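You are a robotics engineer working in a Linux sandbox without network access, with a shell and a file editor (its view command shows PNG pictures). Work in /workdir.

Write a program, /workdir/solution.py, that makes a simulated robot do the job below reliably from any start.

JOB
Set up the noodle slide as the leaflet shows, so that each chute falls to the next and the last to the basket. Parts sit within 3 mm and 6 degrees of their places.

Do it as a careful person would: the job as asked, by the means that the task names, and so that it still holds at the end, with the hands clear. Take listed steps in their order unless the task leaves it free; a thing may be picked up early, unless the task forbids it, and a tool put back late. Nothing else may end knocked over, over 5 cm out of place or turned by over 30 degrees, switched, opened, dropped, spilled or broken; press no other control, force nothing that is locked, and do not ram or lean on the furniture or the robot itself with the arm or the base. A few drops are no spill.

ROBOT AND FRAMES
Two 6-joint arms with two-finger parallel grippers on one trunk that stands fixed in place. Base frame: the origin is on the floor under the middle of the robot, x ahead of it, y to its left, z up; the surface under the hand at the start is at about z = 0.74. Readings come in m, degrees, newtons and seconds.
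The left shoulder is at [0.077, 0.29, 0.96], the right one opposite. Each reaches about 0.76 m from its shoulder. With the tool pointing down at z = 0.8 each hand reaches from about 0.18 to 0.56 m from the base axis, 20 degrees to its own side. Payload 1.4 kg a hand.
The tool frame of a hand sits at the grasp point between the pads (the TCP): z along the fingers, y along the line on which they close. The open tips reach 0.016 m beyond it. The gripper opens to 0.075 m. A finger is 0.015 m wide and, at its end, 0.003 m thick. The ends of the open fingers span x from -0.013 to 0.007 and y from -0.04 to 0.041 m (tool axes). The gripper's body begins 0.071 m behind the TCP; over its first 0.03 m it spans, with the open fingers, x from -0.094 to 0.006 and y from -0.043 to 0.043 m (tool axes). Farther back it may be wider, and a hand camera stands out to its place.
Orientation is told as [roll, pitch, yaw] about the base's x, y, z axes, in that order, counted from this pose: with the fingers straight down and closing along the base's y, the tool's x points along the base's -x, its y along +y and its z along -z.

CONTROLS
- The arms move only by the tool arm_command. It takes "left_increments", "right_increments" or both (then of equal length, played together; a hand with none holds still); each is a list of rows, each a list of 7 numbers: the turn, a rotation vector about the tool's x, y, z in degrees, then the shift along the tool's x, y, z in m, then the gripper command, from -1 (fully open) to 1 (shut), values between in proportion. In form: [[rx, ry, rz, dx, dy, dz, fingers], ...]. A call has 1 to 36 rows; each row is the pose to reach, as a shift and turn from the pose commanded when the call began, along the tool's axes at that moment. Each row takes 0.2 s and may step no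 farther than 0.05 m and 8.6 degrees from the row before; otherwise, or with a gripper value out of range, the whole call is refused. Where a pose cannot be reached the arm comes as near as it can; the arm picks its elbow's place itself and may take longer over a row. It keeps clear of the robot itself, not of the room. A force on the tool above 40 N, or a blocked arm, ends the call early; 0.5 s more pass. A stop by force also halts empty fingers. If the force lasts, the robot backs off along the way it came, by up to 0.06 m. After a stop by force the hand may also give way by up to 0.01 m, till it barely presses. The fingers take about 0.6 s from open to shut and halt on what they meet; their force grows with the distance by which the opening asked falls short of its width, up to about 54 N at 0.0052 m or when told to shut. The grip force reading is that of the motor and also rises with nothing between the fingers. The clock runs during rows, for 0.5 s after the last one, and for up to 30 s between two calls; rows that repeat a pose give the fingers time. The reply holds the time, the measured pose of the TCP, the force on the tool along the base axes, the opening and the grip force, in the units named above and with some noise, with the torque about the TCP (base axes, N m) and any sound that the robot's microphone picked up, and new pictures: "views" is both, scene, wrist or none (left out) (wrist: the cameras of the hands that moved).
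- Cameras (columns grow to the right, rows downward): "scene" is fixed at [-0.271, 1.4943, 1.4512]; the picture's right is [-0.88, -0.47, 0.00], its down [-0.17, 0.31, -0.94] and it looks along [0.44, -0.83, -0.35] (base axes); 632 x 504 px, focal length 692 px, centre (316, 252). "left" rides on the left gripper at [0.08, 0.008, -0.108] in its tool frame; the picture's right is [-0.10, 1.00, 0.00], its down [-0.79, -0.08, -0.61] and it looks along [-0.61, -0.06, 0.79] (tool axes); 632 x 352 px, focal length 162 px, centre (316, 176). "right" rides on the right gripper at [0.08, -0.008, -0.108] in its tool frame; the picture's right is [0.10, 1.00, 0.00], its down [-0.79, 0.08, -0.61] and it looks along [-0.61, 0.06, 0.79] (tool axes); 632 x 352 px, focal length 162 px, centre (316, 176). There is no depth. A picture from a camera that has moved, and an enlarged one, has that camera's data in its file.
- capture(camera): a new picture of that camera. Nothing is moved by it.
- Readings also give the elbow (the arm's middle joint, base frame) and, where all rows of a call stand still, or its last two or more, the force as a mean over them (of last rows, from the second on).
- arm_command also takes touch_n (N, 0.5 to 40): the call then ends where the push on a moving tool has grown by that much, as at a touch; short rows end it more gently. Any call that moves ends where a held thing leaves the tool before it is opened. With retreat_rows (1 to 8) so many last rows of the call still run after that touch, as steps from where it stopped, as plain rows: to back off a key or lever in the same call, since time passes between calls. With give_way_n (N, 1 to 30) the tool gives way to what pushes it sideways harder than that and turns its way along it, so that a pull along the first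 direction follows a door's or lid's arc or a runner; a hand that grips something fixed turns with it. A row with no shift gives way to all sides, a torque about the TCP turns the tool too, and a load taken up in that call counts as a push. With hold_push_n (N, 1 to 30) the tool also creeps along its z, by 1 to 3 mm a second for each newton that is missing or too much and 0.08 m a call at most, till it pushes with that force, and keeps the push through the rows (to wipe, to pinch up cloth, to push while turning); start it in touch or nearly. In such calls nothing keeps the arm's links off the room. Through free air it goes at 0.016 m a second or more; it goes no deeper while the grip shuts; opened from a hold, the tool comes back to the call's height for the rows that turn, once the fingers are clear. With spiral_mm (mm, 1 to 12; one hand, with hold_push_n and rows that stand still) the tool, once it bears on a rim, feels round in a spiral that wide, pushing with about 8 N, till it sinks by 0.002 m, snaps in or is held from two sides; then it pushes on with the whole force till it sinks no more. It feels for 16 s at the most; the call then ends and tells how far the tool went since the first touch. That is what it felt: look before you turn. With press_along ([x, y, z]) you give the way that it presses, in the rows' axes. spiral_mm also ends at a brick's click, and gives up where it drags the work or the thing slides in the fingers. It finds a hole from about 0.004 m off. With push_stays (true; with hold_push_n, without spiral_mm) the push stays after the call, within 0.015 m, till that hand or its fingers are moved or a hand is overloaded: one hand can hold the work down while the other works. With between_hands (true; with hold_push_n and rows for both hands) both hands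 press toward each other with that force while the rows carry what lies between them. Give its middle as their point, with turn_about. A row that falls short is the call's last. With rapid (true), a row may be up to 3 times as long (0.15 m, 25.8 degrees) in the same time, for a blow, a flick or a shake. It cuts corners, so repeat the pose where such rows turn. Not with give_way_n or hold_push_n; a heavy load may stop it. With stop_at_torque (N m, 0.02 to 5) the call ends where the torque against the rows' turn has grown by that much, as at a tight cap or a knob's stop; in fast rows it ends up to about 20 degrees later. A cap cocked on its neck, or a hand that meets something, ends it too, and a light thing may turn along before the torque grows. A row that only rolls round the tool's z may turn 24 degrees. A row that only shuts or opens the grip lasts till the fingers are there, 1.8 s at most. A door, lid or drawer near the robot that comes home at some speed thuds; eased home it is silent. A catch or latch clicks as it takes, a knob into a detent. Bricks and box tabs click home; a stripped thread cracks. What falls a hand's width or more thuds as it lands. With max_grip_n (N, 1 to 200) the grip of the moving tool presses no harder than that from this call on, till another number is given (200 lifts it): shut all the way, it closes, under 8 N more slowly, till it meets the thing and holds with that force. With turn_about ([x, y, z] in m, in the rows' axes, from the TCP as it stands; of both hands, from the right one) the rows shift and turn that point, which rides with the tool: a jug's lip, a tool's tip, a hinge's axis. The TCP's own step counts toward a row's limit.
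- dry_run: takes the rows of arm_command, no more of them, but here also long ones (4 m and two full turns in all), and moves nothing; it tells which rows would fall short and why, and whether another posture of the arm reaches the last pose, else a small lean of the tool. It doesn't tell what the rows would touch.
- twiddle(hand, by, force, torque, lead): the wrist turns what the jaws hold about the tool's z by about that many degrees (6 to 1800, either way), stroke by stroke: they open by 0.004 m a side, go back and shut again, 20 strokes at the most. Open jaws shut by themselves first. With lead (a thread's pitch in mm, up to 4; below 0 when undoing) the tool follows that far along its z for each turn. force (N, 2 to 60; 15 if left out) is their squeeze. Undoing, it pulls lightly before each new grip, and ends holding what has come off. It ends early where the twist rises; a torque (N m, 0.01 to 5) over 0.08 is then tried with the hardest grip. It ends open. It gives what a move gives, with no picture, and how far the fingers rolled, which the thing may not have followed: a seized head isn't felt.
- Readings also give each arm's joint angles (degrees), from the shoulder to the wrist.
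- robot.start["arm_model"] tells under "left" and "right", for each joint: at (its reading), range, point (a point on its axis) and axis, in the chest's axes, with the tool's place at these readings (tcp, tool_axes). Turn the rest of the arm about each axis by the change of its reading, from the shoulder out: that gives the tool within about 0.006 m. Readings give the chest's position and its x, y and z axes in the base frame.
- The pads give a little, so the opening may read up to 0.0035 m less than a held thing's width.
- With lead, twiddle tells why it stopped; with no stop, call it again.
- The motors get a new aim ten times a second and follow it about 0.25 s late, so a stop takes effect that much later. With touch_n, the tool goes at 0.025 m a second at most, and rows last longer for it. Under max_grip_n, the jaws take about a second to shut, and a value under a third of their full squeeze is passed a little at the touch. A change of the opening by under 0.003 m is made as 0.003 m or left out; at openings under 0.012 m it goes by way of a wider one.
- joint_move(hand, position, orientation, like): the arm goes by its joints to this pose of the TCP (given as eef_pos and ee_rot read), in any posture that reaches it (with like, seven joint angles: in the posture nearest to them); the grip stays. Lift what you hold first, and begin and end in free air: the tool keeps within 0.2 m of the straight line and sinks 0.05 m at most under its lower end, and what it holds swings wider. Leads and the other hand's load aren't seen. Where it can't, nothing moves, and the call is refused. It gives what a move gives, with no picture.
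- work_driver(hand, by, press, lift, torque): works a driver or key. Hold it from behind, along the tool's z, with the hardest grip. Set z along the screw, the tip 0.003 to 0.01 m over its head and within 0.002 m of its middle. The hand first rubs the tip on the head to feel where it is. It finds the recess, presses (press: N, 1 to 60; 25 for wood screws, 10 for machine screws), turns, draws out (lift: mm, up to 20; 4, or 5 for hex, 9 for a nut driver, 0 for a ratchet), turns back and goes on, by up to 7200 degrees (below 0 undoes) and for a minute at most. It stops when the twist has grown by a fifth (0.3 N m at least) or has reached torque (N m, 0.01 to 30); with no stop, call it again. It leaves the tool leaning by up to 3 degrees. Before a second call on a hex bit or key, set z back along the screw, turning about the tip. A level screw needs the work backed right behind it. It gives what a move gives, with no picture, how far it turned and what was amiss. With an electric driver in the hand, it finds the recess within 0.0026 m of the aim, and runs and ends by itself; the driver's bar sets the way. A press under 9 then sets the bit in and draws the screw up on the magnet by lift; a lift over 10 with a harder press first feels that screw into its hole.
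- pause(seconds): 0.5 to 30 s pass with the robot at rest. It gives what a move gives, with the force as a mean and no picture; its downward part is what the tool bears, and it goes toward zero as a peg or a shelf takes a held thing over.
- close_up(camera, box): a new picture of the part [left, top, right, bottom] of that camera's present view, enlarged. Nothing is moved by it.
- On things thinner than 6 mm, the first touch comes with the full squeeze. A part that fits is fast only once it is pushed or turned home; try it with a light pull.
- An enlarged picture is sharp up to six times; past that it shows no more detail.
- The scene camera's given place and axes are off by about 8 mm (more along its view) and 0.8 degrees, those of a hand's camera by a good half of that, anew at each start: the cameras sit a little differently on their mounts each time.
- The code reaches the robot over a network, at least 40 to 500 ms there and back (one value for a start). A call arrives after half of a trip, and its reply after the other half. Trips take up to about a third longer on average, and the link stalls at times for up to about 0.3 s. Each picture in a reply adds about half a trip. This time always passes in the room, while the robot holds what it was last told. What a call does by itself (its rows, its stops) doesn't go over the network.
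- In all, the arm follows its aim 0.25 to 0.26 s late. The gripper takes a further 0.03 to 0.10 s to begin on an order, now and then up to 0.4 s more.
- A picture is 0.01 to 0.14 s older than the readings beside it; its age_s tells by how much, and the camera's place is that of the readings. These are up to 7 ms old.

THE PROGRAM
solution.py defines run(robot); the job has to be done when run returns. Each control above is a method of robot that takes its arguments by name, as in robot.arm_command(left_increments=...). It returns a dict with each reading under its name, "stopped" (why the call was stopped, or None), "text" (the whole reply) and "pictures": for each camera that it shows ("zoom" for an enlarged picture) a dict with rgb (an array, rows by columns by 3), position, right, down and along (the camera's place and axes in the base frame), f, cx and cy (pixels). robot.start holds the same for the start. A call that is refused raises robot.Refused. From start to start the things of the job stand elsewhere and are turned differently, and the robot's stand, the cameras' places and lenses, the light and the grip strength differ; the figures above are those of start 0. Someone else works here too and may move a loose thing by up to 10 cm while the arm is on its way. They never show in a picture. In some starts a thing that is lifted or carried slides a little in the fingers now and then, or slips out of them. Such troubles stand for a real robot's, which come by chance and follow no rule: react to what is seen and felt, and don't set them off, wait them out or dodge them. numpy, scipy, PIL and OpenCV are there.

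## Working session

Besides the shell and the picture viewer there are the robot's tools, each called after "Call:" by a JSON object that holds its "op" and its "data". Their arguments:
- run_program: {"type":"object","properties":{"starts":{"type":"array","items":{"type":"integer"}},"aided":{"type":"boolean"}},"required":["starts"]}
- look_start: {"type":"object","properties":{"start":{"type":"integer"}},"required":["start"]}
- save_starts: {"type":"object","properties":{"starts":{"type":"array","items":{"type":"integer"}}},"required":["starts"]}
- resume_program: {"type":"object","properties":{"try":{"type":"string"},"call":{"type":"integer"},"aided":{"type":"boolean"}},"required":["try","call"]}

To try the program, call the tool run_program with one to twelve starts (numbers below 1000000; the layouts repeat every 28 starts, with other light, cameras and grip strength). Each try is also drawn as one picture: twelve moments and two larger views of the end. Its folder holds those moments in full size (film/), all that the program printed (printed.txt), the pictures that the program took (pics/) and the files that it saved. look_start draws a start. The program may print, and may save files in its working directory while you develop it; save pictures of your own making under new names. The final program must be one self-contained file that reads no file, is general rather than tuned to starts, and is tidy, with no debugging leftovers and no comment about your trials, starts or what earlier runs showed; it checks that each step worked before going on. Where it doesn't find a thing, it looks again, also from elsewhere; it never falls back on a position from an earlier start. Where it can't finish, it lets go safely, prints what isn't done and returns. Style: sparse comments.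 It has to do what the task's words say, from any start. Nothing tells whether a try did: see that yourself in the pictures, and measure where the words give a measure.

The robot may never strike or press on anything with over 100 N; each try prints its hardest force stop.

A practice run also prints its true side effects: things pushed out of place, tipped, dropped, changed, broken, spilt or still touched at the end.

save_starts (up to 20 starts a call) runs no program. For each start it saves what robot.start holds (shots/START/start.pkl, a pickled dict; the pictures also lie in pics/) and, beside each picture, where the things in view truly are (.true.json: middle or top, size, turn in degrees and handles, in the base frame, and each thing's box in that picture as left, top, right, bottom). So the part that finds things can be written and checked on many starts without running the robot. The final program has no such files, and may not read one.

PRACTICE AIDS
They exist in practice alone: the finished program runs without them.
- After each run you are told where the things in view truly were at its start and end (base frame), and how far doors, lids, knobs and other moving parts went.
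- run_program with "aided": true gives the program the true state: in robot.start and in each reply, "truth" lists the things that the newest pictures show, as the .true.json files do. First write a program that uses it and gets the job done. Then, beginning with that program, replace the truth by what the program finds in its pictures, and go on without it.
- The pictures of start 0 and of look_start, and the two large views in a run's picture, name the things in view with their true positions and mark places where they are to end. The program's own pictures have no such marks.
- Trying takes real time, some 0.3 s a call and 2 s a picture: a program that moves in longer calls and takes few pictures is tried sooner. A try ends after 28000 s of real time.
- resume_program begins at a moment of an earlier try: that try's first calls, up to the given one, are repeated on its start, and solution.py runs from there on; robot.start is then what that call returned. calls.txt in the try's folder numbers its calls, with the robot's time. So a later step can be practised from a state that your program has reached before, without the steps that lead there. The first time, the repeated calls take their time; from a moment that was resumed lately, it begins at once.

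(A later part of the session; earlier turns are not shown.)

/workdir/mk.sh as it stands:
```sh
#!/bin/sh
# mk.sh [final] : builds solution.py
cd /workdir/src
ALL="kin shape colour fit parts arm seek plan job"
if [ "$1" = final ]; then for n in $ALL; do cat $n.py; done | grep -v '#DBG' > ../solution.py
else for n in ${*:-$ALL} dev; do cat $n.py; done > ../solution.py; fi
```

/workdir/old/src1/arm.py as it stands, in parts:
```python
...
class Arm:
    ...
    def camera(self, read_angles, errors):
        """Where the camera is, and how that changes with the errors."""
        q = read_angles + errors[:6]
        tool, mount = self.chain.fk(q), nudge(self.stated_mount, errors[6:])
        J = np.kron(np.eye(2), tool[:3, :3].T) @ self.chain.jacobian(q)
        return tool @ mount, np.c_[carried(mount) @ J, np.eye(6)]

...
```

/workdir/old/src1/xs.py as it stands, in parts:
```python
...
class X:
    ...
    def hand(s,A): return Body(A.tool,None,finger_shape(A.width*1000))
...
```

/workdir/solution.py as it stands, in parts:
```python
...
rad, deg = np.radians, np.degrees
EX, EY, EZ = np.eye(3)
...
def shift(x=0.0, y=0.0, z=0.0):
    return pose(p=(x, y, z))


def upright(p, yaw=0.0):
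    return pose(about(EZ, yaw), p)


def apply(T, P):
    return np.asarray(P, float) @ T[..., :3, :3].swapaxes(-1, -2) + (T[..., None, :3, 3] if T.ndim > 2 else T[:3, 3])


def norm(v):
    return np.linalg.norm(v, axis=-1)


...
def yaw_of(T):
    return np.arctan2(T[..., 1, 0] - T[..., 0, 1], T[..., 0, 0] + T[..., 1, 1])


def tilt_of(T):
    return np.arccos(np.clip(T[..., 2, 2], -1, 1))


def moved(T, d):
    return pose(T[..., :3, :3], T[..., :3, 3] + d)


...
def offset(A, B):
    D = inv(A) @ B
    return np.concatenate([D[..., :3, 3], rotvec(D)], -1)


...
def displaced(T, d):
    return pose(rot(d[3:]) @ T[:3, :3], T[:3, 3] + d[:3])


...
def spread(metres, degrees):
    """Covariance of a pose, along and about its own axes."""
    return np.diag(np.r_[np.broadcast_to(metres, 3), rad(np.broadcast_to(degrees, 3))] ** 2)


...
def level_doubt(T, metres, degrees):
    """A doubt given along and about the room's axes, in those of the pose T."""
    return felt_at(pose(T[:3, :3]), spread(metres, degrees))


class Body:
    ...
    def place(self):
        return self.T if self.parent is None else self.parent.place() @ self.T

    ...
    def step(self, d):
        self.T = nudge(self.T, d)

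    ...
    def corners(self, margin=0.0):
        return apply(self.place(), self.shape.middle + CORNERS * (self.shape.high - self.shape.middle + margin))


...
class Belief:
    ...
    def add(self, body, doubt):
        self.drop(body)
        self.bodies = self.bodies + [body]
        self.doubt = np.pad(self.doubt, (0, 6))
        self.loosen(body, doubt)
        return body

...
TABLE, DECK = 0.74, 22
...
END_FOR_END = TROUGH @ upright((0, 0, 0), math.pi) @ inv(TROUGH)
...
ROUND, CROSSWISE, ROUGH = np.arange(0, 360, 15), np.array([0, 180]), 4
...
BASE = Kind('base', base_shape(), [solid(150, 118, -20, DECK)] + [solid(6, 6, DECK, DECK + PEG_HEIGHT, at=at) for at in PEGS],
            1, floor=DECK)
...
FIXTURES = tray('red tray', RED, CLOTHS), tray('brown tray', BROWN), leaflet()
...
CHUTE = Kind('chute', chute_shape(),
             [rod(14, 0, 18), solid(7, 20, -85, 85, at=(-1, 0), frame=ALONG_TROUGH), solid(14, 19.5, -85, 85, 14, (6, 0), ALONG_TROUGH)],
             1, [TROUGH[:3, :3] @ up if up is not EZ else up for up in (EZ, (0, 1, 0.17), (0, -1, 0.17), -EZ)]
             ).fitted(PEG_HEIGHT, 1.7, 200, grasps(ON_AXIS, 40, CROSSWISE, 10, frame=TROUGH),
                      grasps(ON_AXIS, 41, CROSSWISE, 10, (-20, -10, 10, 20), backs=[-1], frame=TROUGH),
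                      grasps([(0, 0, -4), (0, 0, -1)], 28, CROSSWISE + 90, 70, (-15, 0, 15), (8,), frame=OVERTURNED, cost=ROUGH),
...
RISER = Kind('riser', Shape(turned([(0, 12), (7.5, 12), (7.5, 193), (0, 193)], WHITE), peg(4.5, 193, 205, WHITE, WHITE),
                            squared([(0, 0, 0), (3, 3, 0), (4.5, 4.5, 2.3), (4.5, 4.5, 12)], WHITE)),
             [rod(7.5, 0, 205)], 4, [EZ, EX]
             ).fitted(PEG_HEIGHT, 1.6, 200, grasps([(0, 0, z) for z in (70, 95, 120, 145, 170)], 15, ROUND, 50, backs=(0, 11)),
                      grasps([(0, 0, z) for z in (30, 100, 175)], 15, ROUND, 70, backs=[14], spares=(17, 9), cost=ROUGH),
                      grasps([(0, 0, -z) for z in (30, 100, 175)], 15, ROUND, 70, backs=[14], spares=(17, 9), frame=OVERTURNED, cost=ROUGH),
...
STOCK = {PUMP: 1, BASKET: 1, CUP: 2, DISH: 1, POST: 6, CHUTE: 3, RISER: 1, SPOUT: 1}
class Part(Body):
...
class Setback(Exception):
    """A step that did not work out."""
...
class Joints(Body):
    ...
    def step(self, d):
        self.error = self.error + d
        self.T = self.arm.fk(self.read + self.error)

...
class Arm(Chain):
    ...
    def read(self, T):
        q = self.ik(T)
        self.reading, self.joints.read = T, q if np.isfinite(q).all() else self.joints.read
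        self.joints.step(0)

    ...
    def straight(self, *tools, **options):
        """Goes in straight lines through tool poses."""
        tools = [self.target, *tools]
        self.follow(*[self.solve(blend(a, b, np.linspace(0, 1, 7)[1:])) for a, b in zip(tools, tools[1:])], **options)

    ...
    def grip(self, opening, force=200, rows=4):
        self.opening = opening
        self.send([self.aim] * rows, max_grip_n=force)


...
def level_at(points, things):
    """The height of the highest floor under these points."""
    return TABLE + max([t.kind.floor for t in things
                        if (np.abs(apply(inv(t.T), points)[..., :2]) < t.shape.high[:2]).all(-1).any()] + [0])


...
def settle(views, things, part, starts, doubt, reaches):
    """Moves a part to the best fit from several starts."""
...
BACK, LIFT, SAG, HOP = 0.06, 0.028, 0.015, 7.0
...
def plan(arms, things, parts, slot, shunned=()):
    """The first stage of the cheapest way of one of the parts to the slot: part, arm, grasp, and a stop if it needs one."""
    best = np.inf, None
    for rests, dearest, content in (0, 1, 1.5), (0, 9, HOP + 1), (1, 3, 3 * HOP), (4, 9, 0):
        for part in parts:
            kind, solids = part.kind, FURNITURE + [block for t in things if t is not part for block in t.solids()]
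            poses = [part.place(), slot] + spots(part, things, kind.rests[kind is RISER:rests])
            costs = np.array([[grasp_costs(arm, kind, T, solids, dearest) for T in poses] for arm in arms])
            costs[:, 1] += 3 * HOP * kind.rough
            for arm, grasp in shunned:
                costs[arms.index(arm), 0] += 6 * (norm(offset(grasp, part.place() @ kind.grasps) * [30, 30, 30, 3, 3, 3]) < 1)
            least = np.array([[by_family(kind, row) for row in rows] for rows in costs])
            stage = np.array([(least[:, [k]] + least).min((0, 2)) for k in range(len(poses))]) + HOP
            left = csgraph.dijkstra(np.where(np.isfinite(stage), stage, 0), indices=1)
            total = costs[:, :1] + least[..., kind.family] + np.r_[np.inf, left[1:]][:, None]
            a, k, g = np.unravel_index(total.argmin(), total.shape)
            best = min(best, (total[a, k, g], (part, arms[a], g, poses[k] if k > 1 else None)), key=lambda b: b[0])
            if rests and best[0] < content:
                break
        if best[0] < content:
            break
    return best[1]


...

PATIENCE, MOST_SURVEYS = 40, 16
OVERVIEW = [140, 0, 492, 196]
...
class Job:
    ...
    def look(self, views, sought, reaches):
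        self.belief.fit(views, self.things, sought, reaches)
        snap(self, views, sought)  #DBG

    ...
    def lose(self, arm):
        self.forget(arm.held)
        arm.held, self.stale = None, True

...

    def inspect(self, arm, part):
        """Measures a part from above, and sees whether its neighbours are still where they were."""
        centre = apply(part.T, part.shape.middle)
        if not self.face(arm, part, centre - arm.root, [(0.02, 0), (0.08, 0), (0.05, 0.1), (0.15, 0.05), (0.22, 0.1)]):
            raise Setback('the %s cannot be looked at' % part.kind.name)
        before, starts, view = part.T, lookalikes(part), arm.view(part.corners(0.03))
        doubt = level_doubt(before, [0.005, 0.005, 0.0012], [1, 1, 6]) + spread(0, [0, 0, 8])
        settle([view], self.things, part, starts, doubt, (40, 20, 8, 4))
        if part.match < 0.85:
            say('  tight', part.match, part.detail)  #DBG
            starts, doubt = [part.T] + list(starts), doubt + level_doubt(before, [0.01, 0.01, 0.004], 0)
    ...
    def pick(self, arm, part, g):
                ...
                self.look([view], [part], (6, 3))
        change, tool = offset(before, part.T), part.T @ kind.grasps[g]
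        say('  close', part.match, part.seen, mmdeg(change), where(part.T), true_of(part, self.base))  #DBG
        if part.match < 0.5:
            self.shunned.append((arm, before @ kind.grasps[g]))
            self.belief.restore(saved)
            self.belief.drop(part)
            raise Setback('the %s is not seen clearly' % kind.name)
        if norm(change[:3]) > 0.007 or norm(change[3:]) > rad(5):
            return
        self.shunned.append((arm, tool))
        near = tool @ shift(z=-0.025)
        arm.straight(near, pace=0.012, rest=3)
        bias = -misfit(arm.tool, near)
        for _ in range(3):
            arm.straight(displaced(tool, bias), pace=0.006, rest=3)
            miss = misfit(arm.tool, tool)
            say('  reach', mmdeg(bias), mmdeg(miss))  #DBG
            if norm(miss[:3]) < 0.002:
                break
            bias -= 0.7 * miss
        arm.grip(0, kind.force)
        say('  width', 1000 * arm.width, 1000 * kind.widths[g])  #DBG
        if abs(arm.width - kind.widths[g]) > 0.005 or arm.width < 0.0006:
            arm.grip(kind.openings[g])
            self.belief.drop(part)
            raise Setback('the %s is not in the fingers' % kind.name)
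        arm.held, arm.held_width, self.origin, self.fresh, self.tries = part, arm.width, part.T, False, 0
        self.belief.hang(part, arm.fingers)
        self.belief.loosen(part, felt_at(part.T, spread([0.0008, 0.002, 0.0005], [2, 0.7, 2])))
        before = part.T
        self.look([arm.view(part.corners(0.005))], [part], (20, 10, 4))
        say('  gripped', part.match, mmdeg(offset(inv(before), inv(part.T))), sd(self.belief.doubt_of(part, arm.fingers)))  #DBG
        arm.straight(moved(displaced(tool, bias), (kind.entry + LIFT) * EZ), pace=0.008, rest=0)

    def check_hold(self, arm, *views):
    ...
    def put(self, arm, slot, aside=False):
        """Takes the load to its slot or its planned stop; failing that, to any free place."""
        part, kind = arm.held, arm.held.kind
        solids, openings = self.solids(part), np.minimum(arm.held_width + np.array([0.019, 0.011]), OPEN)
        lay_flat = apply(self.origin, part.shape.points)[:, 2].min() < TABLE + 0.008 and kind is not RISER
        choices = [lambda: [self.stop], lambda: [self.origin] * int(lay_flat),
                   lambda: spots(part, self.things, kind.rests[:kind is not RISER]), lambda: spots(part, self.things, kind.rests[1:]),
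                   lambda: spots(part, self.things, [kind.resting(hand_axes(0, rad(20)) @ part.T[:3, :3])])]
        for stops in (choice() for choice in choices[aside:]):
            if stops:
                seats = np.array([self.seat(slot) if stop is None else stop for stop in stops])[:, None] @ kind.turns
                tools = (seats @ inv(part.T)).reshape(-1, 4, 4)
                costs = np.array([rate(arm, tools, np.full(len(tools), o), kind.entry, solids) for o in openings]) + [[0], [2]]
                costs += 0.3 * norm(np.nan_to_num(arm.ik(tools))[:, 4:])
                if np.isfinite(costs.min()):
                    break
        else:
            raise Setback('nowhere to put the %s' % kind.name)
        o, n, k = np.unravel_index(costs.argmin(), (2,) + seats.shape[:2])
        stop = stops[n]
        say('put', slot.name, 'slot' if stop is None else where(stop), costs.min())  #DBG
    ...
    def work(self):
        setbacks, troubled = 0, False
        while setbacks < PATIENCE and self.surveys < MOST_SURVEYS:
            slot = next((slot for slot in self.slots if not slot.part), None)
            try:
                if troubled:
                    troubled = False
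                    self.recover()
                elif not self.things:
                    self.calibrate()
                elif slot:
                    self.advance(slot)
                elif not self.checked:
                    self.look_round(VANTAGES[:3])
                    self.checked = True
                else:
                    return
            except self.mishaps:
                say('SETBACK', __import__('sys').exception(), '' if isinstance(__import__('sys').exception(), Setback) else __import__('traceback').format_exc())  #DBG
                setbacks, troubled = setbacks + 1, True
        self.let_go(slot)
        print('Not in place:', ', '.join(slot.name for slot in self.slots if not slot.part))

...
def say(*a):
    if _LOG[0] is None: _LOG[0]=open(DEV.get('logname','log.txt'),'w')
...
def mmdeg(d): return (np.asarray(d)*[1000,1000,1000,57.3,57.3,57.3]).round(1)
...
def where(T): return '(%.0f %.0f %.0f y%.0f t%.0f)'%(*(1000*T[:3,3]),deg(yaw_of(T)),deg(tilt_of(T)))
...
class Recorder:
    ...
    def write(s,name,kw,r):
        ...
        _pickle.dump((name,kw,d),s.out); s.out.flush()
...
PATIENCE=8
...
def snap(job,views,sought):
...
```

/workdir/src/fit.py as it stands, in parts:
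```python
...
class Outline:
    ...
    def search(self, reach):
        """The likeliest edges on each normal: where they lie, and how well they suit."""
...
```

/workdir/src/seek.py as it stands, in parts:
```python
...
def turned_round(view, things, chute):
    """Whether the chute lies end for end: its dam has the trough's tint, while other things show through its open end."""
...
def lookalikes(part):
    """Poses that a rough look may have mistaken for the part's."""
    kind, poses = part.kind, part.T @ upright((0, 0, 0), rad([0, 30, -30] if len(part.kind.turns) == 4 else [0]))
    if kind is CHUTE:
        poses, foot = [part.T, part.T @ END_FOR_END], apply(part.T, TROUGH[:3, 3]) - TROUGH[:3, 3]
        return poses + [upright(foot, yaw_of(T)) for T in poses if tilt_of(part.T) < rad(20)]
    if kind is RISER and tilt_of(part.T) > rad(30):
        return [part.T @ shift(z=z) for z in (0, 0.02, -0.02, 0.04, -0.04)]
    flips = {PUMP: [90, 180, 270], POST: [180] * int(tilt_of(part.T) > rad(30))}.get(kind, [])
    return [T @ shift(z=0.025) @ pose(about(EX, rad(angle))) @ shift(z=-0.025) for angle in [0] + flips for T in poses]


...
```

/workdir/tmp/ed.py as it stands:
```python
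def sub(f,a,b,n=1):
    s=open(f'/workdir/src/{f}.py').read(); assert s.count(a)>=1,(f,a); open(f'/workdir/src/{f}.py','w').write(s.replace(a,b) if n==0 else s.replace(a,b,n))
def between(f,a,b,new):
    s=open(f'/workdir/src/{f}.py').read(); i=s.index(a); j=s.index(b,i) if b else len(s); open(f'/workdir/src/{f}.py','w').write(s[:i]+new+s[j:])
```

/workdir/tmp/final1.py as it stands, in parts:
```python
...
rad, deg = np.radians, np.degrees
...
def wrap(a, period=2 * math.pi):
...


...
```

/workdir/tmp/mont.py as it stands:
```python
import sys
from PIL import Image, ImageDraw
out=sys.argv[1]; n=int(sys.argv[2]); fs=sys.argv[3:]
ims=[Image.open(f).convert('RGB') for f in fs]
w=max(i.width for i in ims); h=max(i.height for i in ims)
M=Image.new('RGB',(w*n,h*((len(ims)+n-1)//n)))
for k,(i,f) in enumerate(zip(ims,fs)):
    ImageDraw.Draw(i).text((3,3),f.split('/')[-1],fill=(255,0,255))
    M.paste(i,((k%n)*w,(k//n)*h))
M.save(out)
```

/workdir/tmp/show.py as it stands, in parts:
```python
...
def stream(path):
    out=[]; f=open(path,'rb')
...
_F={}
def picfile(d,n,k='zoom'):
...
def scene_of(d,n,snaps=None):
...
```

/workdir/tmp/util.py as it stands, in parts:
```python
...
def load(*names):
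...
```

```bash
cd /workdir/tmp && python3 - <<'E'
from ed import *
sub('job','''        if norm(change[:3]) > 0.007 or norm(change[3:]) > rad(5):
            return
        self.shunned.append((arm, tool))
''','''        if norm(change[:3]) > 0.007 or norm(change[3:]) > rad(5):
            return
        self.shunned.append((arm, tool))
        if kind is CHUTE and turned_round(view, self.things, part):
            say('  TURNED ROUND')  #DBG
            part.T = part.T @ END_FOR_END
            self.belief.add(part, level_doubt(part.T, 0.003, 3))
            return self.look([view], [part], (12, 6, 3))
''')
sub('job','''        arm.straight(moved(displaced(tool, bias), (kind.entry + LIFT) * EZ), pace=0.008, rest=0)
''','''        if kind is RISER and tilt_of(self.origin) < rad(15):
            self.draw_out(arm, displaced(tool, bias), kind.openings[g])
        else:
            arm.straight(moved(displaced(tool, bias), (kind.entry + LIFT) * EZ), pace=0.008, rest=0)

    def draw_out(self, arm, tool, opening):
        """The riser stands in a holder on its tray; pulled aslant, it jams there and takes the tray along."""
        tool = upright(self.origin[:3, 3], yaw_of(self.origin)) @ inv(self.origin) @ tool
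        arm.straight(tool, pace=0.004, rest=2)
        arm.straight(moved(tool, (RISER.entry + LIFT) * EZ), pace=0.008)
        for tray in [thing for thing in self.things if thing.kind is FIXTURES[0]]:
            view, others = arm.view(tray.corners(0.03)), [thing for thing in self.things if thing is not tray]
            lying, hanging = (settle([view], others, Part(tray.kind, tray.T), moved(tray.T, np.outer(rises, EZ)), doubt, (40, 20, 8, 4))
                              for rises, doubt in (([0], spread([0.006, 0.006, 0.002], [0.3, 0.3, 2])), ([0.02, 0.04], spread(0.01, 5))))
            say('  tray', lying.match, lying.seen, hanging.match, mmdeg(offset(tray.T, hanging.T)), 1000 * (apply(hanging.T @ inv(tray.T), self.origin[:3, 3]) - self.origin[:3, 3]))  #DBG
            snap(self, [view], [tray])  #DBG
            if hanging.match > lying.match + 0.2 and apply(hanging.T @ inv(tray.T), self.origin[:3, 3])[2] > self.origin[2, 3] + 0.02:
                arm.straight(tool, pace=0.006)
                arm.grip(opening)
                self.lose(arm)
                raise Setback('the riser sticks in its holder')
''')
sub('job','''        for stops in (choice() for choice in choices[aside:]):
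            if stops:''','''        for choice in choices[aside:]:
            stops, height = choice(), kind.entry - LIFT / 2 * (choice is choices[0])  # a planned place is worth a tighter squeeze
            if stops:''')
sub('job','''np.full(len(tools), o), kind.entry, solids) for o in openings])''','''np.full(len(tools), o), height, solids) for o in openings])''')
sub('plan','''            costs[:, 1] += 3 * HOP * kind.rough
''','''            costs[:, 1] = (costs[:, 1] + 3 * HOP * kind.rough) * max(1, len(shunned) / 2)
''')
sub('plan','''    """The first stage of the cheapest way of one of the parts to the slot: part, arm, grasp, and a stop if it needs one."""
''','''    """The first stage of the cheapest way of one of the parts to the slot: part, arm, grasp, and a stop if it needs one.
    Grasps that were tried are shunned; the more there were, the more an easy fit at the slot counts."""
''')
sub('job','''PATIENCE, MOST_SURVEYS = 40, 16''','''PATIENCE, MOST_SURVEYS, MOST_PICKS = 40, 16, 60''')
sub('job','''        while setbacks < PATIENCE and self.surveys < MOST_SURVEYS:''','''        while setbacks < PATIENCE and self.surveys < MOST_SURVEYS and len(self.shunned) < MOST_PICKS:''')
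E
cat > mkr.py <<'E'
# builds src/xr.py: state of 041:23 after the grip (call 959)
from show import *
K=pickle.load(open('/workdir/runs/041_start23/kept.pkl','rb'))['plan']; k=[k for k in K if k['n']<=955][-1]
snaps=stream('/workdir/runs/041_start23/snaps.pkl'); s=[s for s in snaps if s[0]==960][-1]; s0=[s for s in snaps if s[0]==956][-1]
calls=stream('/workdir/runs/041_start23/calls.pkl'); pic=calls[960][2]['pictures']['zoom']
S=dict(arms=[[np.asarray(x).tolist() for x in a] for a in k['arms']],things=[(a,T.tolist()) for a,T,_ in s[6]],origin=[T for a,T,x in s0[6] if x][0].tolist(),cam=s[1].tolist(),
   fingers=[P for kk,P in s[5] if not isinstance(kk,str)][0].tolist(),hand=[P for kk,P in s[5] if kk=='palm'][0].tolist())
open('/workdir/src/xr.py','w').write('''

_S=%r
_UP=%s
def _run(robot):
    r=robot.pause(seconds=0.5); r['pictures']={c:robot.capture(camera=c)['pictures'][c] for c in ('scene','left','right')}; robot.start=r
    job=Job(robot); K={k.name:k for k in (*STOCK,*FIXTURES,BASE)}
    for a,(e,h,f,q) in zip(job.arms,_S['arms']):
        a.joints.error=np.array(e); a.joints.step(0); a.hand.T=np.array(h); a.fingers.T=np.array(f)
    arm=job.arms[1]; arm.hand.T=inv(arm.joints.T)@np.array(_S['hand']); arm.fingers.T=inv(np.array(_S['hand']))@np.array(_S['fingers']); arm.eye.camera.T=inv(np.array(_S['hand']))@np.array(_S['cam'])
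    say('hand',mmdeg(offset(np.eye(4),arm.hand.T)))
    job.things=[Part(K[a],np.array(T)) for a,T in _S['things']]; part=[t for t in job.things if t.kind is RISER][0]
    part.T=inv(arm.fingers.place())@part.T; part.parent=arm.fingers; arm.held=part; arm.opening=0; arm.held_width=arm.width; job.belief.add(part,spread(0.001,1))
    job.origin=np.array(_S['origin'])
    if not _UP: job.origin=upright(job.origin[:3,3],yaw_of(job.origin))
    try: job.draw_out(arm,arm.target,0.032)
    except Setback as e: say('SETBACK',e)
    robot.capture(camera='right'); print(open('log.txt').read()[-1500:])
'''%(S,sys.argv[1]))
E
python3 mkr.py False && cd .. && ./mk.sh && cat src/xr.py >> solution.py
```

```text
(no output)
```

Call:
{"op": "resume_program", "data": {"try": "041_start23", "call": 959, "aided": true}}

```text
start 23: the program ran to its end; ended at 2426 s after 8 calls; force stops 0; side effects: slide pipe is still touched; picture: runs/042_start23/film.png
truly, at the start (base frame, m): noodle slide base middle [0.531, -0.019, 0.757], turned -85.0 degrees; post piece middle [0.439, -0.23, 0.776], turned -90.0 degrees; bamboo chute middle [0.443, 0.256, 0.77], turned -90.0 degrees; post piece middle [0.503, -0.23, 0.776], turned -90.0 degrees; post piece middle [0.439, -0.29, 0.776], turned -90.0 degrees; bamboo chute middle [0.517, 0.256, 0.77], turned -90.0 degrees; post piece middle [0.503, -0.29, 0.776], turned -90.0 degrees; post piece middle [0.439, -0.35, 0.776], turned -90.0 degrees; post piece middle [0.503, -0.39, 0.776], turned -21.0 degrees; bamboo chute middle [0.651, 0.301, 0.765], turned -46.0 degrees; dipping cup middle [0.445, -0.42, 0.77], turned -90.0 degrees; dipping cup middle [0.585, -0.482, 0.77], turned -88.0 degrees; noodle basket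 middle [0.532, 0.423, 0.764], turned -90.0 degrees; spring onion dish middle [0.447, 0.423, 0.757], turned -90.0 degrees; water pump middle [0.567, -0.257, 0.77], turned 172.0 degrees; riser pipe middle [0.592, -0.425, 0.848], turned -90.0 degrees
truly, at the end (base frame, m): noodle slide base middle [0.532, -0.019, 0.757], turned -85.0 degrees; post piece middle [0.617, -0.012, 0.793], turned 5.0 degrees; bamboo chute middle [0.55, 0.078, 0.887], turned -175.0 degrees; post piece middle [0.617, -0.012, 0.843], turned 5.0 degrees; post piece middle [0.459, 0.01, 0.793], turned -85.0 degrees; bamboo chute middle [0.46, 0.01, 0.837], turned -84.0 degrees; post piece middle [0.617, -0.012, 0.893], turned -85.0 degrees; post piece middle [0.549, 0.078, 0.793], turned -85.0 degrees; post piece middle [0.549, 0.078, 0.843], turned 5.0 degrees; bamboo chute middle [0.617, -0.013, 0.937], turned 95.0 degrees; dipping cup middle [0.544, -0.06, 0.779], turned -77.0 degrees; dipping cup middle [0.55, -0.131, 0.779], turned -86.0 degrees; noodle basket middle [0.47, -0.116, 0.765], turned 94.0 degrees; spring onion dish middle [0.539, 0.009, 0.766], turned -144.0 degrees; water pump middle [0.627, -0.132, 0.771], turned 95.0 degrees; riser pipe middle [0.598, -0.433, 0.873], turned -91.0 degrees
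[4 p3 969s] hand [ 0.9 -0.5  0.7 -0.1  0.1 -0.1]
[7 p4 973s]   tray 0.72 154 0.85 [-7.1 -5.1 18.4 -4.7 -1.7 -1. ] [-8.74 -4.97 26.18]
```

```bash
cd /workdir && ls runs/042_start23/pics; cd tmp && python3 show.py 042:23 7 && python3 mont.py b.png 2 a.png $(ls ../runs/042_start23/pics/*right.png | tail -1) ../runs/042_start23/pics/*zoom.png $(ls ../runs/042_start23/film/* | tail -1)
```

```text
1028_scene.json
1028_scene.png
1029_left.json
1029_left.png
1030_right.json
1030_right.png
1033_zoom.json
1033_zoom.png
1034_right.json
1034_right.png
```

View /workdir/tmp/b.png

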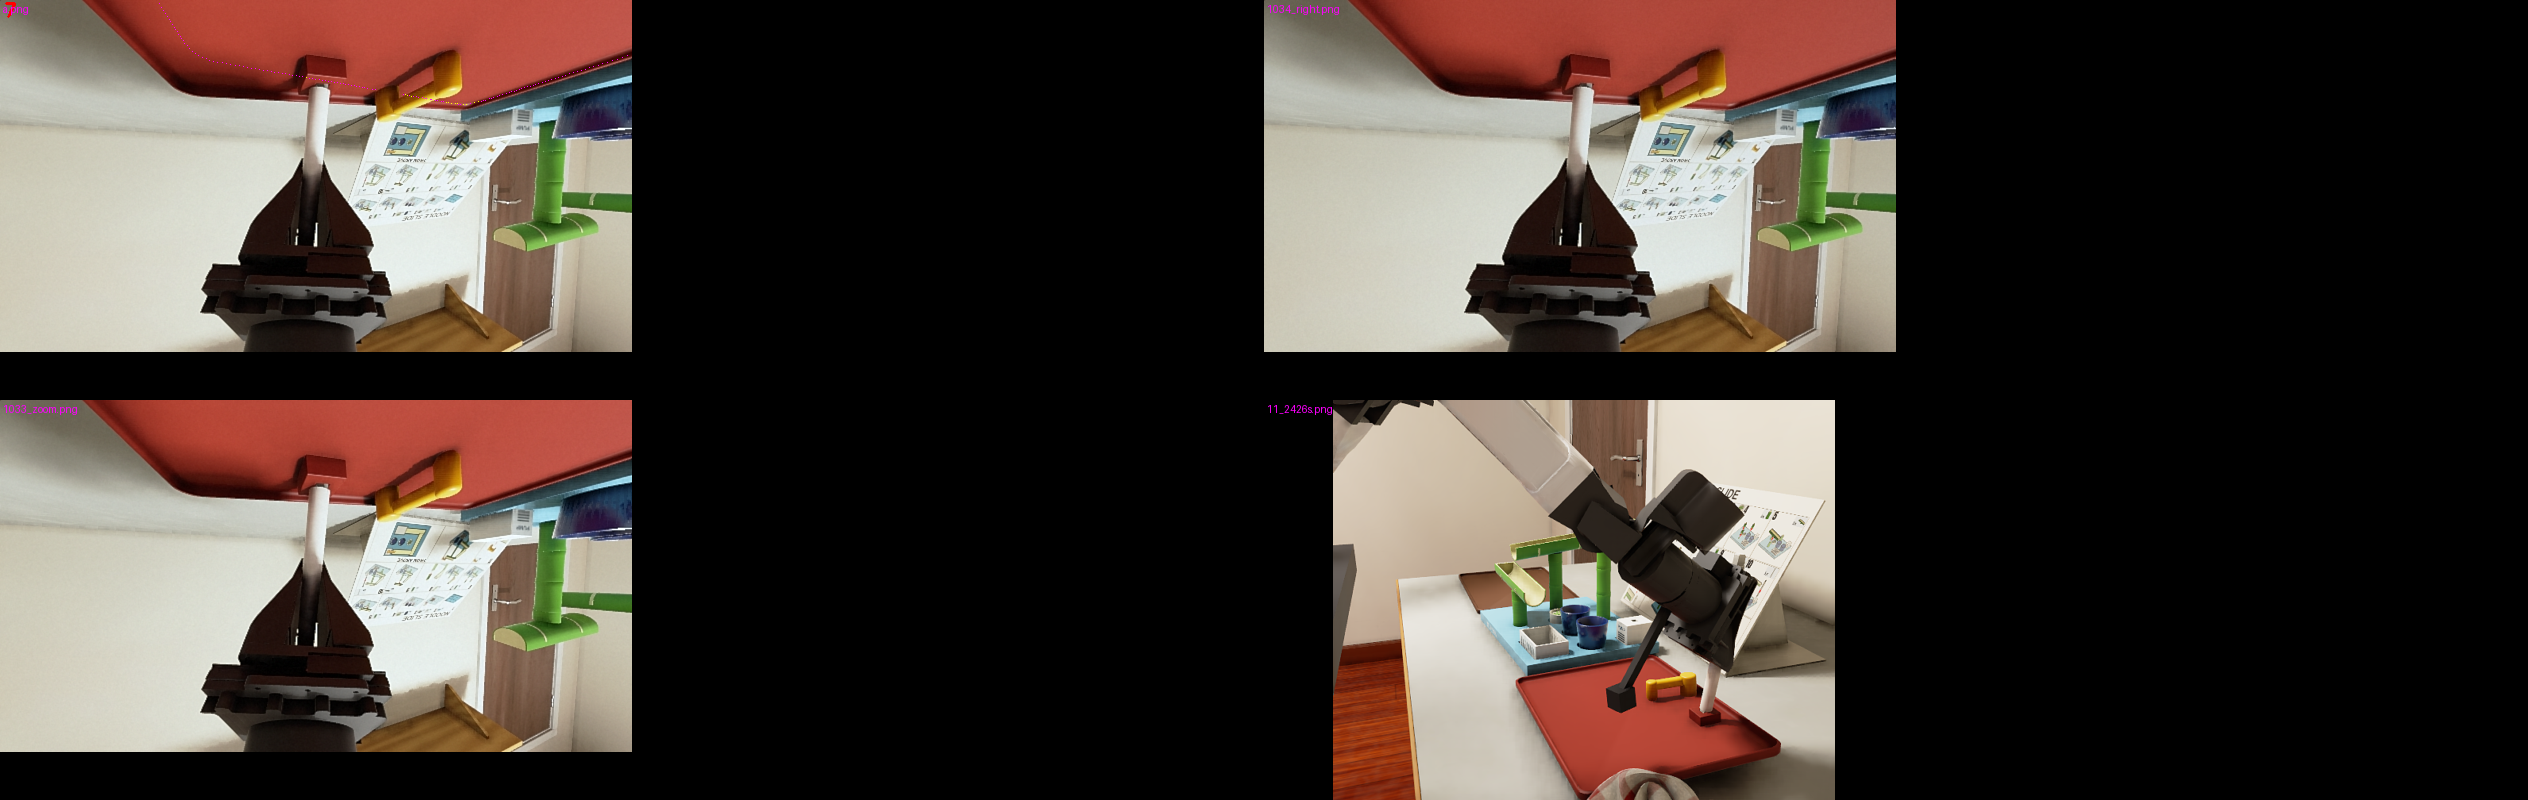

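```bash
cd /workdir/tmp && python3 - <<'E'
from ed import *
between('job','''    def draw_out(self''','''    def check_hold''','''    def trays_match(self, arm, doubt, reaches):
        """Fits the trays under the hand anew; the least of their matches."""
        trays = [thing for thing in self.things if thing.kind in FIXTURES[:2] and level_at(self.origin[:3, 3], [thing]) > TABLE]
        for tray in trays:
            view = arm.view(tray.corners(0.03))
            settle([view], self.things, tray, [tray.T], doubt, reaches)
            say('  tray', tray.match, tray.seen, where(tray.T))  #DBG
            snap(self, [view], [tray])  #DBG
        return min([tray.match for tray in trays] + [1])

    def draw_out(self, arm, tool, opening):
        """The riser stands in a holder on its tray; pulled aslant, it jams there and takes the tray along."""
        tool = upright(self.origin[:3, 3], yaw_of(self.origin)) @ inv(self.origin) @ tool
        arm.straight(tool, pace=0.004)
        lying = self.trays_match(arm, spread([0.006, 0.006, 0.001], [0.2, 0.2, 2]), (24, 10, 4))
        arm.straight(moved(tool, (RISER.entry + LIFT) * EZ), pace=0.008)
        if self.trays_match(arm, spread(0.0005, 0.1), (4, 3)) < lying - 0.3:
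            arm.straight(tool, pace=0.006)
            arm.grip(opening)
            self.lose(arm)
            raise Setback('the riser sticks in its holder')

''')
E
python3 mkr.py False && cd .. && ./mk.sh && cat src/xr.py >> solution.py
```

```text
(no output)
```

Call:
{"op": "resume_program", "data": {"try": "041_start23", "call": 959, "aided": true}}

```text
start 23: the program ran to its end; ended at 2432 s after 11 calls; force stops 0; side effects: slide pipe is still touched; picture: runs/043_start23/film.png
truly, at the start (base frame, m): noodle slide base middle [0.531, -0.019, 0.757], turned -85.0 degrees; post piece middle [0.439, -0.23, 0.776], turned -90.0 degrees; bamboo chute middle [0.443, 0.256, 0.77], turned -90.0 degrees; post piece middle [0.503, -0.23, 0.776], turned -90.0 degrees; post piece middle [0.439, -0.29, 0.776], turned -90.0 degrees; bamboo chute middle [0.517, 0.256, 0.77], turned -90.0 degrees; post piece middle [0.503, -0.29, 0.776], turned -90.0 degrees; post piece middle [0.439, -0.35, 0.776], turned -90.0 degrees; post piece middle [0.503, -0.39, 0.776], turned -21.0 degrees; bamboo chute middle [0.651, 0.301, 0.765], turned -46.0 degrees; dipping cup middle [0.445, -0.42, 0.77], turned -90.0 degrees; dipping cup middle [0.585, -0.482, 0.77], turned -88.0 degrees; noodle basket middle [0.532, 0.423, 0.764], turned -90.0 degrees; spring onion dish middle [0.447, 0.423, 0.757], turned -90.0 degrees; water pump middle [0.567, -0.257, 0.77], turned 172.0 degrees; riser pipe middle [0.592, -0.425, 0.848], turned -90.0 degrees
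truly, at the end (base frame, m): noodle slide base middle [0.532, -0.019, 0.757], turned -85.0 degrees; post piece middle [0.617, -0.012, 0.793], turned 5.0 degrees; bamboo chute middle [0.55, 0.078, 0.887], turned -175.0 degrees; post piece middle [0.617, -0.012, 0.843], turned 5.0 degrees; post piece middle [0.459, 0.01, 0.793], turned -85.0 degrees; bamboo chute middle [0.46, 0.01, 0.837], turned -84.0 degrees; post piece middle [0.617, -0.012, 0.893], turned -85.0 degrees; post piece middle [0.549, 0.078, 0.793], turned -85.0 degrees; post piece middle [0.549, 0.078, 0.843], turned 5.0 degrees; bamboo chute middle [0.617, -0.013, 0.937], turned 95.0 degrees; dipping cup middle [0.544, -0.06, 0.779], turned -77.0 degrees; dipping cup middle [0.55, -0.131, 0.779], turned -86.0 degrees; noodle basket middle [0.47, -0.116, 0.765], turned 94.0 degrees; spring onion dish middle [0.539, 0.009, 0.766], turned -144.0 degrees; water pump middle [0.627, -0.132, 0.771], turned 95.0 degrees; riser pipe middle [0.598, -0.43, 0.85], turned -91.0 degrees
[4 p3 2s] hand [ 0.9 -0.5  0.7 -0.1  0.1 -0.1]
[6 p4 3s]   tray 0.88 141 (498 -374 739 y-1 t1)
[8 p5 6s]   tray 0.4 139 (498 -374 740 y-1 t1)
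[10 p5 10s] SETBACK the riser sticks in its holder
```

```bash
cd /workdir/tmp && python3 mkr.py True && cd .. && ./mk.sh && cat src/xr.py >> solution.py
```

```text
(no output)
```

Call:
{"op": "resume_program", "data": {"try": "041_start23", "call": 959, "aided": true}}

```text
start 23: the program ran to its end; ended at 2428 s after 9 calls; force stops 0; side effects: slide pipe is still touched; picture: runs/044_start23/film.png
truly, at the start (base frame, m): noodle slide base middle [0.531, -0.019, 0.757], turned -85.0 degrees; post piece middle [0.439, -0.23, 0.776], turned -90.0 degrees; bamboo chute middle [0.443, 0.256, 0.77], turned -90.0 degrees; post piece middle [0.503, -0.23, 0.776], turned -90.0 degrees; post piece middle [0.439, -0.29, 0.776], turned -90.0 degrees; bamboo chute middle [0.517, 0.256, 0.77], turned -90.0 degrees; post piece middle [0.503, -0.29, 0.776], turned -90.0 degrees; post piece middle [0.439, -0.35, 0.776], turned -90.0 degrees; post piece middle [0.503, -0.39, 0.776], turned -21.0 degrees; bamboo chute middle [0.651, 0.301, 0.765], turned -46.0 degrees; dipping cup middle [0.445, -0.42, 0.77], turned -90.0 degrees; dipping cup middle [0.585, -0.482, 0.77], turned -88.0 degrees; noodle basket middle [0.532, 0.423, 0.764], turned -90.0 degrees; spring onion dish middle [0.447, 0.423, 0.757], turned -90.0 degrees; water pump middle [0.567, -0.257, 0.77], turned 172.0 degrees; riser pipe middle [0.592, -0.425, 0.848], turned -90.0 degrees
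truly, at the end (base frame, m): noodle slide base middle [0.532, -0.019, 0.757], turned -85.0 degrees; post piece middle [0.617, -0.012, 0.793], turned 5.0 degrees; bamboo chute middle [0.55, 0.078, 0.887], turned -175.0 degrees; post piece middle [0.617, -0.012, 0.843], turned 5.0 degrees; post piece middle [0.459, 0.01, 0.793], turned -85.0 degrees; bamboo chute middle [0.46, 0.01, 0.837], turned -84.0 degrees; post piece middle [0.617, -0.012, 0.893], turned -85.0 degrees; post piece middle [0.549, 0.078, 0.793], turned -85.0 degrees; post piece middle [0.549, 0.078, 0.843], turned 5.0 degrees; bamboo chute middle [0.617, -0.013, 0.937], turned 95.0 degrees; dipping cup middle [0.544, -0.06, 0.779], turned -77.0 degrees; dipping cup middle [0.55, -0.131, 0.779], turned -86.0 degrees; noodle basket middle [0.47, -0.116, 0.765], turned 94.0 degrees; spring onion dish middle [0.539, 0.009, 0.766], turned -144.0 degrees; water pump middle [0.627, -0.132, 0.771], turned 95.0 degrees; riser pipe middle [0.596, -0.428, 0.883], turned -90.0 degrees
[4 p3 2s] hand [ 0.9 -0.5  0.7 -0.1  0.1 -0.1]
[6 p4 5s]   tray 0.92 133 (498 -373 740 y-0 t1)
[8 p5 7s]   tray 0.99 136 (499 -374 742 y-0 t1)
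```

```bash
cd /workdir/tmp && cat > ry.py <<'E'
from show import *
G=load('kin','shape','colour','fit','parts','arm','seek'); globals().update(G)
import show; show.__dict__.update(G); show.KINDS={k.name:k for k in (*STOCK,*FIXTURES,BASE)}
import re
for r in sys.argv[1:]:
  for d in sorted(glob.glob(f'/workdir/runs/{r}_start*')):
    snaps=stream(d+'/snaps.pkl'); picfile(d,min(s[0] for s in snaps if s[0])); kind=None
    for l in open(d+'/log.txt'):
        w=l.split()
        if len(w)<5: continue
        if w[3] in('aim','PICK'): kind='riser' in l; n0=int(w[0][1:])
        if kind and w[3]=='inspect':
            n=int(w[0][1:]); n=max(k for k in show._F[d] if k<=n)
            v,things,sought=scene_of(d,n,snaps)
            if things is None: continue
            p=[t for t in sought if t.kind is RISER]
            if not p or tilt_of(p[0].T)>0.3: continue
            p=p[0]; T0=p.T; out=[]
            tray=[t for t in things if t.kind is FIXTURES[0]]
            for y in (0,30,-30):
                T=T0@upright((0,0,0),rad(y)-wrap(yaw_of(T0),math.pi/2))
                settle([v],things,p,[T],level_doubt(T,[0.005,0.005,0.0012],[1,1,6])+spread(0,[0,0,8]),(20,8,4)); out.append('%4.0f %.2f'%(deg(wrap(yaw_of(p.T),math.pi/2)),p.detail))
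            print(d.split('/')[-1],n,out,'tray',[round(deg(yaw_of(t.T))) for t in tray],re.search(r'ERR.*',l).group(0) if 'ERR' in l else '')
E
python3 ry.py 041 035 032 2>&1 | tail -30; grep -ho "riser pipe middle [^;]*" ../runs/03[78]*/*.txt | head -3; python3 - <<'E'
import json,glob
for s in range(14):
    j=json.load(open(glob.glob(f'/workdir/shots/{s}/pics/*scene*.true.json')[0])); ts=j['things'] if isinstance(j,dict) else j
    print(s,[(t['name'][:9],t.get('yaw')) for t in ts if 'riser' in t['name'] or 'tray' in t['name']])
E
```

```text
041_start23 953 ['  -0 0.70', '  18 0.65', ' -31 0.68'] tray [-1] ERR(-0 -0 4 y-24 t4/5)
041_start27 754 ['  -1 0.75', '  13 0.69', ' -15 0.73'] tray [-2] ERR(1 -1 1 y1 t0/0)
035_start140 699 ['   1 0.73', '   8 0.73', ' -14 0.72'] tray [0] ERR(3 -2 -1 y4 t1/0)
035_start141 725 ['   2 0.73', '  14 0.72', '  -6 0.72'] tray [0] ERR(0 -1 0 y-5 t1/0)
035_start142 745 ['   0 0.66', '  17 0.64', ' -23 0.63'] tray [1] ERR(3 -3 -6 y13 t2/0)
035_start143 973 ['   3 0.58', '  13 0.58', ' -22 0.57'] tray [1] ERR(-2 0 -6 y3 t2/0)
035_start144 896 ['  -0 0.73', '   9 0.71', '  -9 0.72'] tray [-1] ERR(-8 -6 1 y-2 t1/0)
035_start147 671 ['   1 0.70', '  41 0.65', ' -32 0.67'] tray [0] ERR(-2 0 3 y-0 t1/0)
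035_start148 663 ['   1 0.75', '   7 0.75', ' -11 0.73'] tray [1] ERR(4 -3 -0 y1 t1/0)
035_start149 882 ['   0 0.74', '   7 0.72', '  -7 0.72'] tray [0] ERR(1 -0 -1 y-0 t0/0)
035_start150 714 ['   1 0.66', '   6 0.65', ' -17 0.58'] tray [1] ERR(-5 -1 1 y-1 t1/0)
035_start151 714 ['   1 0.74', '   7 0.74', ' -10 0.73'] tray [-1] ERR(-1 -1 0 y4 t1/0)
032_start56 684 ['  -0 0.70', '   6 0.69', ' -16 0.66'] tray [0] ERR(3 -0 1 y-1 t1/0)
032_start57 726 ['   2 0.74', '  10 0.73', '  -2 0.73'] tray [0] ERR(-2 -1 1 y2 t1/0)
032_start59 774 ['   2 0.75', '   7 0.75', '  -9 0.74'] tray [1] ERR(-6 -1 0 y2 t0/0)
032_start60 696 ['   1 0.68', '  13 0.66', ' -16 0.68'] tray [-1] ERR(-7 -5 1 y-4 t1/0)
032_start61 663 ['   2 0.70', '   8 0.69', ' -15 0.66'] tray [2] ERR(-3 -2 1 y-3 t1/0)
032_start65 661 ['   0 0.74', '   5 0.73', '  -5 0.73'] tray [0] ERR(1 -1 0 y1 t1/0)
032_start67 696 ['   0 0.74', '  10 0.72', '  -8 0.74'] tray [0] ERR(-4 0 1 y-0 t1/0)
032_start69 817 ['   1 0.75', '   8 0.71', ' -24 0.72'] tray [0] ERR(-6 -7 1 y2 t1/0)
032_start69 850 ['   1 0.74', '   9 0.73', ' -18 0.72'] tray [0] ERR(-4 -2 1 y-0 t1/0)
0 [('riser pip', -90.0)]
1 [('riser pip', -90.0)]
2 [('riser pip', -90.0)]
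3 [('riser pip', -90.0)]
4 [('riser pip', -90.0)]
5 [('riser pip', -90.0)]
6 [('riser pip', -90.0)]
7 [('riser pip', -92.0)]
8 [('riser pip', -90.0)]
9 [('riser pip', -90.0)]
10 [('riser pip', -90.0)]
11 [('riser pip', -90.0)]
12 [('riser pip', -90.0)]
13 [('riser pip', -90.0)]
```

```bash
cd /workdir/tmp && python3 - <<'E'
from ed import *
between('job','''    def trays_match(self''','''    def check_hold''','''    def draw_out(self, arm, tray, tool, opening):
        """Pulled aslant, the riser would jam in its holder and take the tray along."""
        def tray_match(doubt, reaches):
            view = arm.view(tray.corners(0.03))
            settle([view], self.things, tray, [tray.T], doubt, reaches)
            say('  tray', tray.match, tray.seen, where(tray.T))  #DBG
            snap(self, [view], [tray])  #DBG
            return tray.match if tray.seen > 60 else np.nan

        tool = upright(self.origin[:3, 3], yaw_of(self.origin)) @ inv(self.origin) @ tool
        arm.straight(tool, pace=0.004)
        lying = tray_match(spread([0.006, 0.006, 0.001], [0.2, 0.2, 2]), (24, 10, 4))
        arm.straight(moved(tool, (RISER.entry + LIFT) * EZ), pace=0.008)
        if tray_match(spread(0.0005, 0.1), (4, 3)) < lying - 0.3:
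            arm.straight(tool, pace=0.006)
            arm.grip(opening)
            self.lose(arm)
            raise Setback('the riser sticks in its holder')

''')
sub('job','''        if kind is RISER and tilt_of(self.origin) < rad(15):
            self.draw_out(arm, displaced(tool, bias), kind.openings[g])
''','''        if self.holder(part):
            self.draw_out(arm, self.holder(part), displaced(tool, bias), kind.openings[g])
''')
sub('job','''    def inspect(self, arm, part):
        """Measures a part from above, and sees whether its neighbours are still where they were."""
''','''    def holder(self, part):
        """The tray in whose square holder the part stands, if any."""
        standing = part.kind is RISER and tilt_of(part.place()) < rad(15)
        return next((t for t in self.things if standing and t.kind in FIXTURES[:2] and level_at(part.place()[:3, 3], [t]) > TABLE), None)

    def inspect(self, arm, part):
        """Measures a part from above, and sees whether its neighbours are still where they were."""
        if self.holder(part):
            part.T = upright(part.T[:3, 3], yaw_of(self.holder(part).T))
''')
sub('seek','''    if kind is RISER and tilt_of(part.T) > rad(30):
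        return [part.T @ shift(z=z) for z in (0, 0.02, -0.02, 0.04, -0.04)]
''','''    if kind is RISER:
        return [part.T @ shift(z=z) for z in ((0, 0.02, -0.02, 0.04, -0.04) if tilt_of(part.T) > rad(30) else (0,))]
''')
E
cd .. && ./mk.sh && python3 -c "
import solution" && grep -n "def level_at" -A4 src/seek.py
```

```text
119:def level_at(points, things):
120-    """The height of the highest floor under these points."""
121-    return TABLE + max([t.kind.floor for t in things
122-                        if (np.abs(apply(inv(t.T), points)[..., :2]) < t.shape.high[:2]).all(-1).any()] + [0])
123-
```

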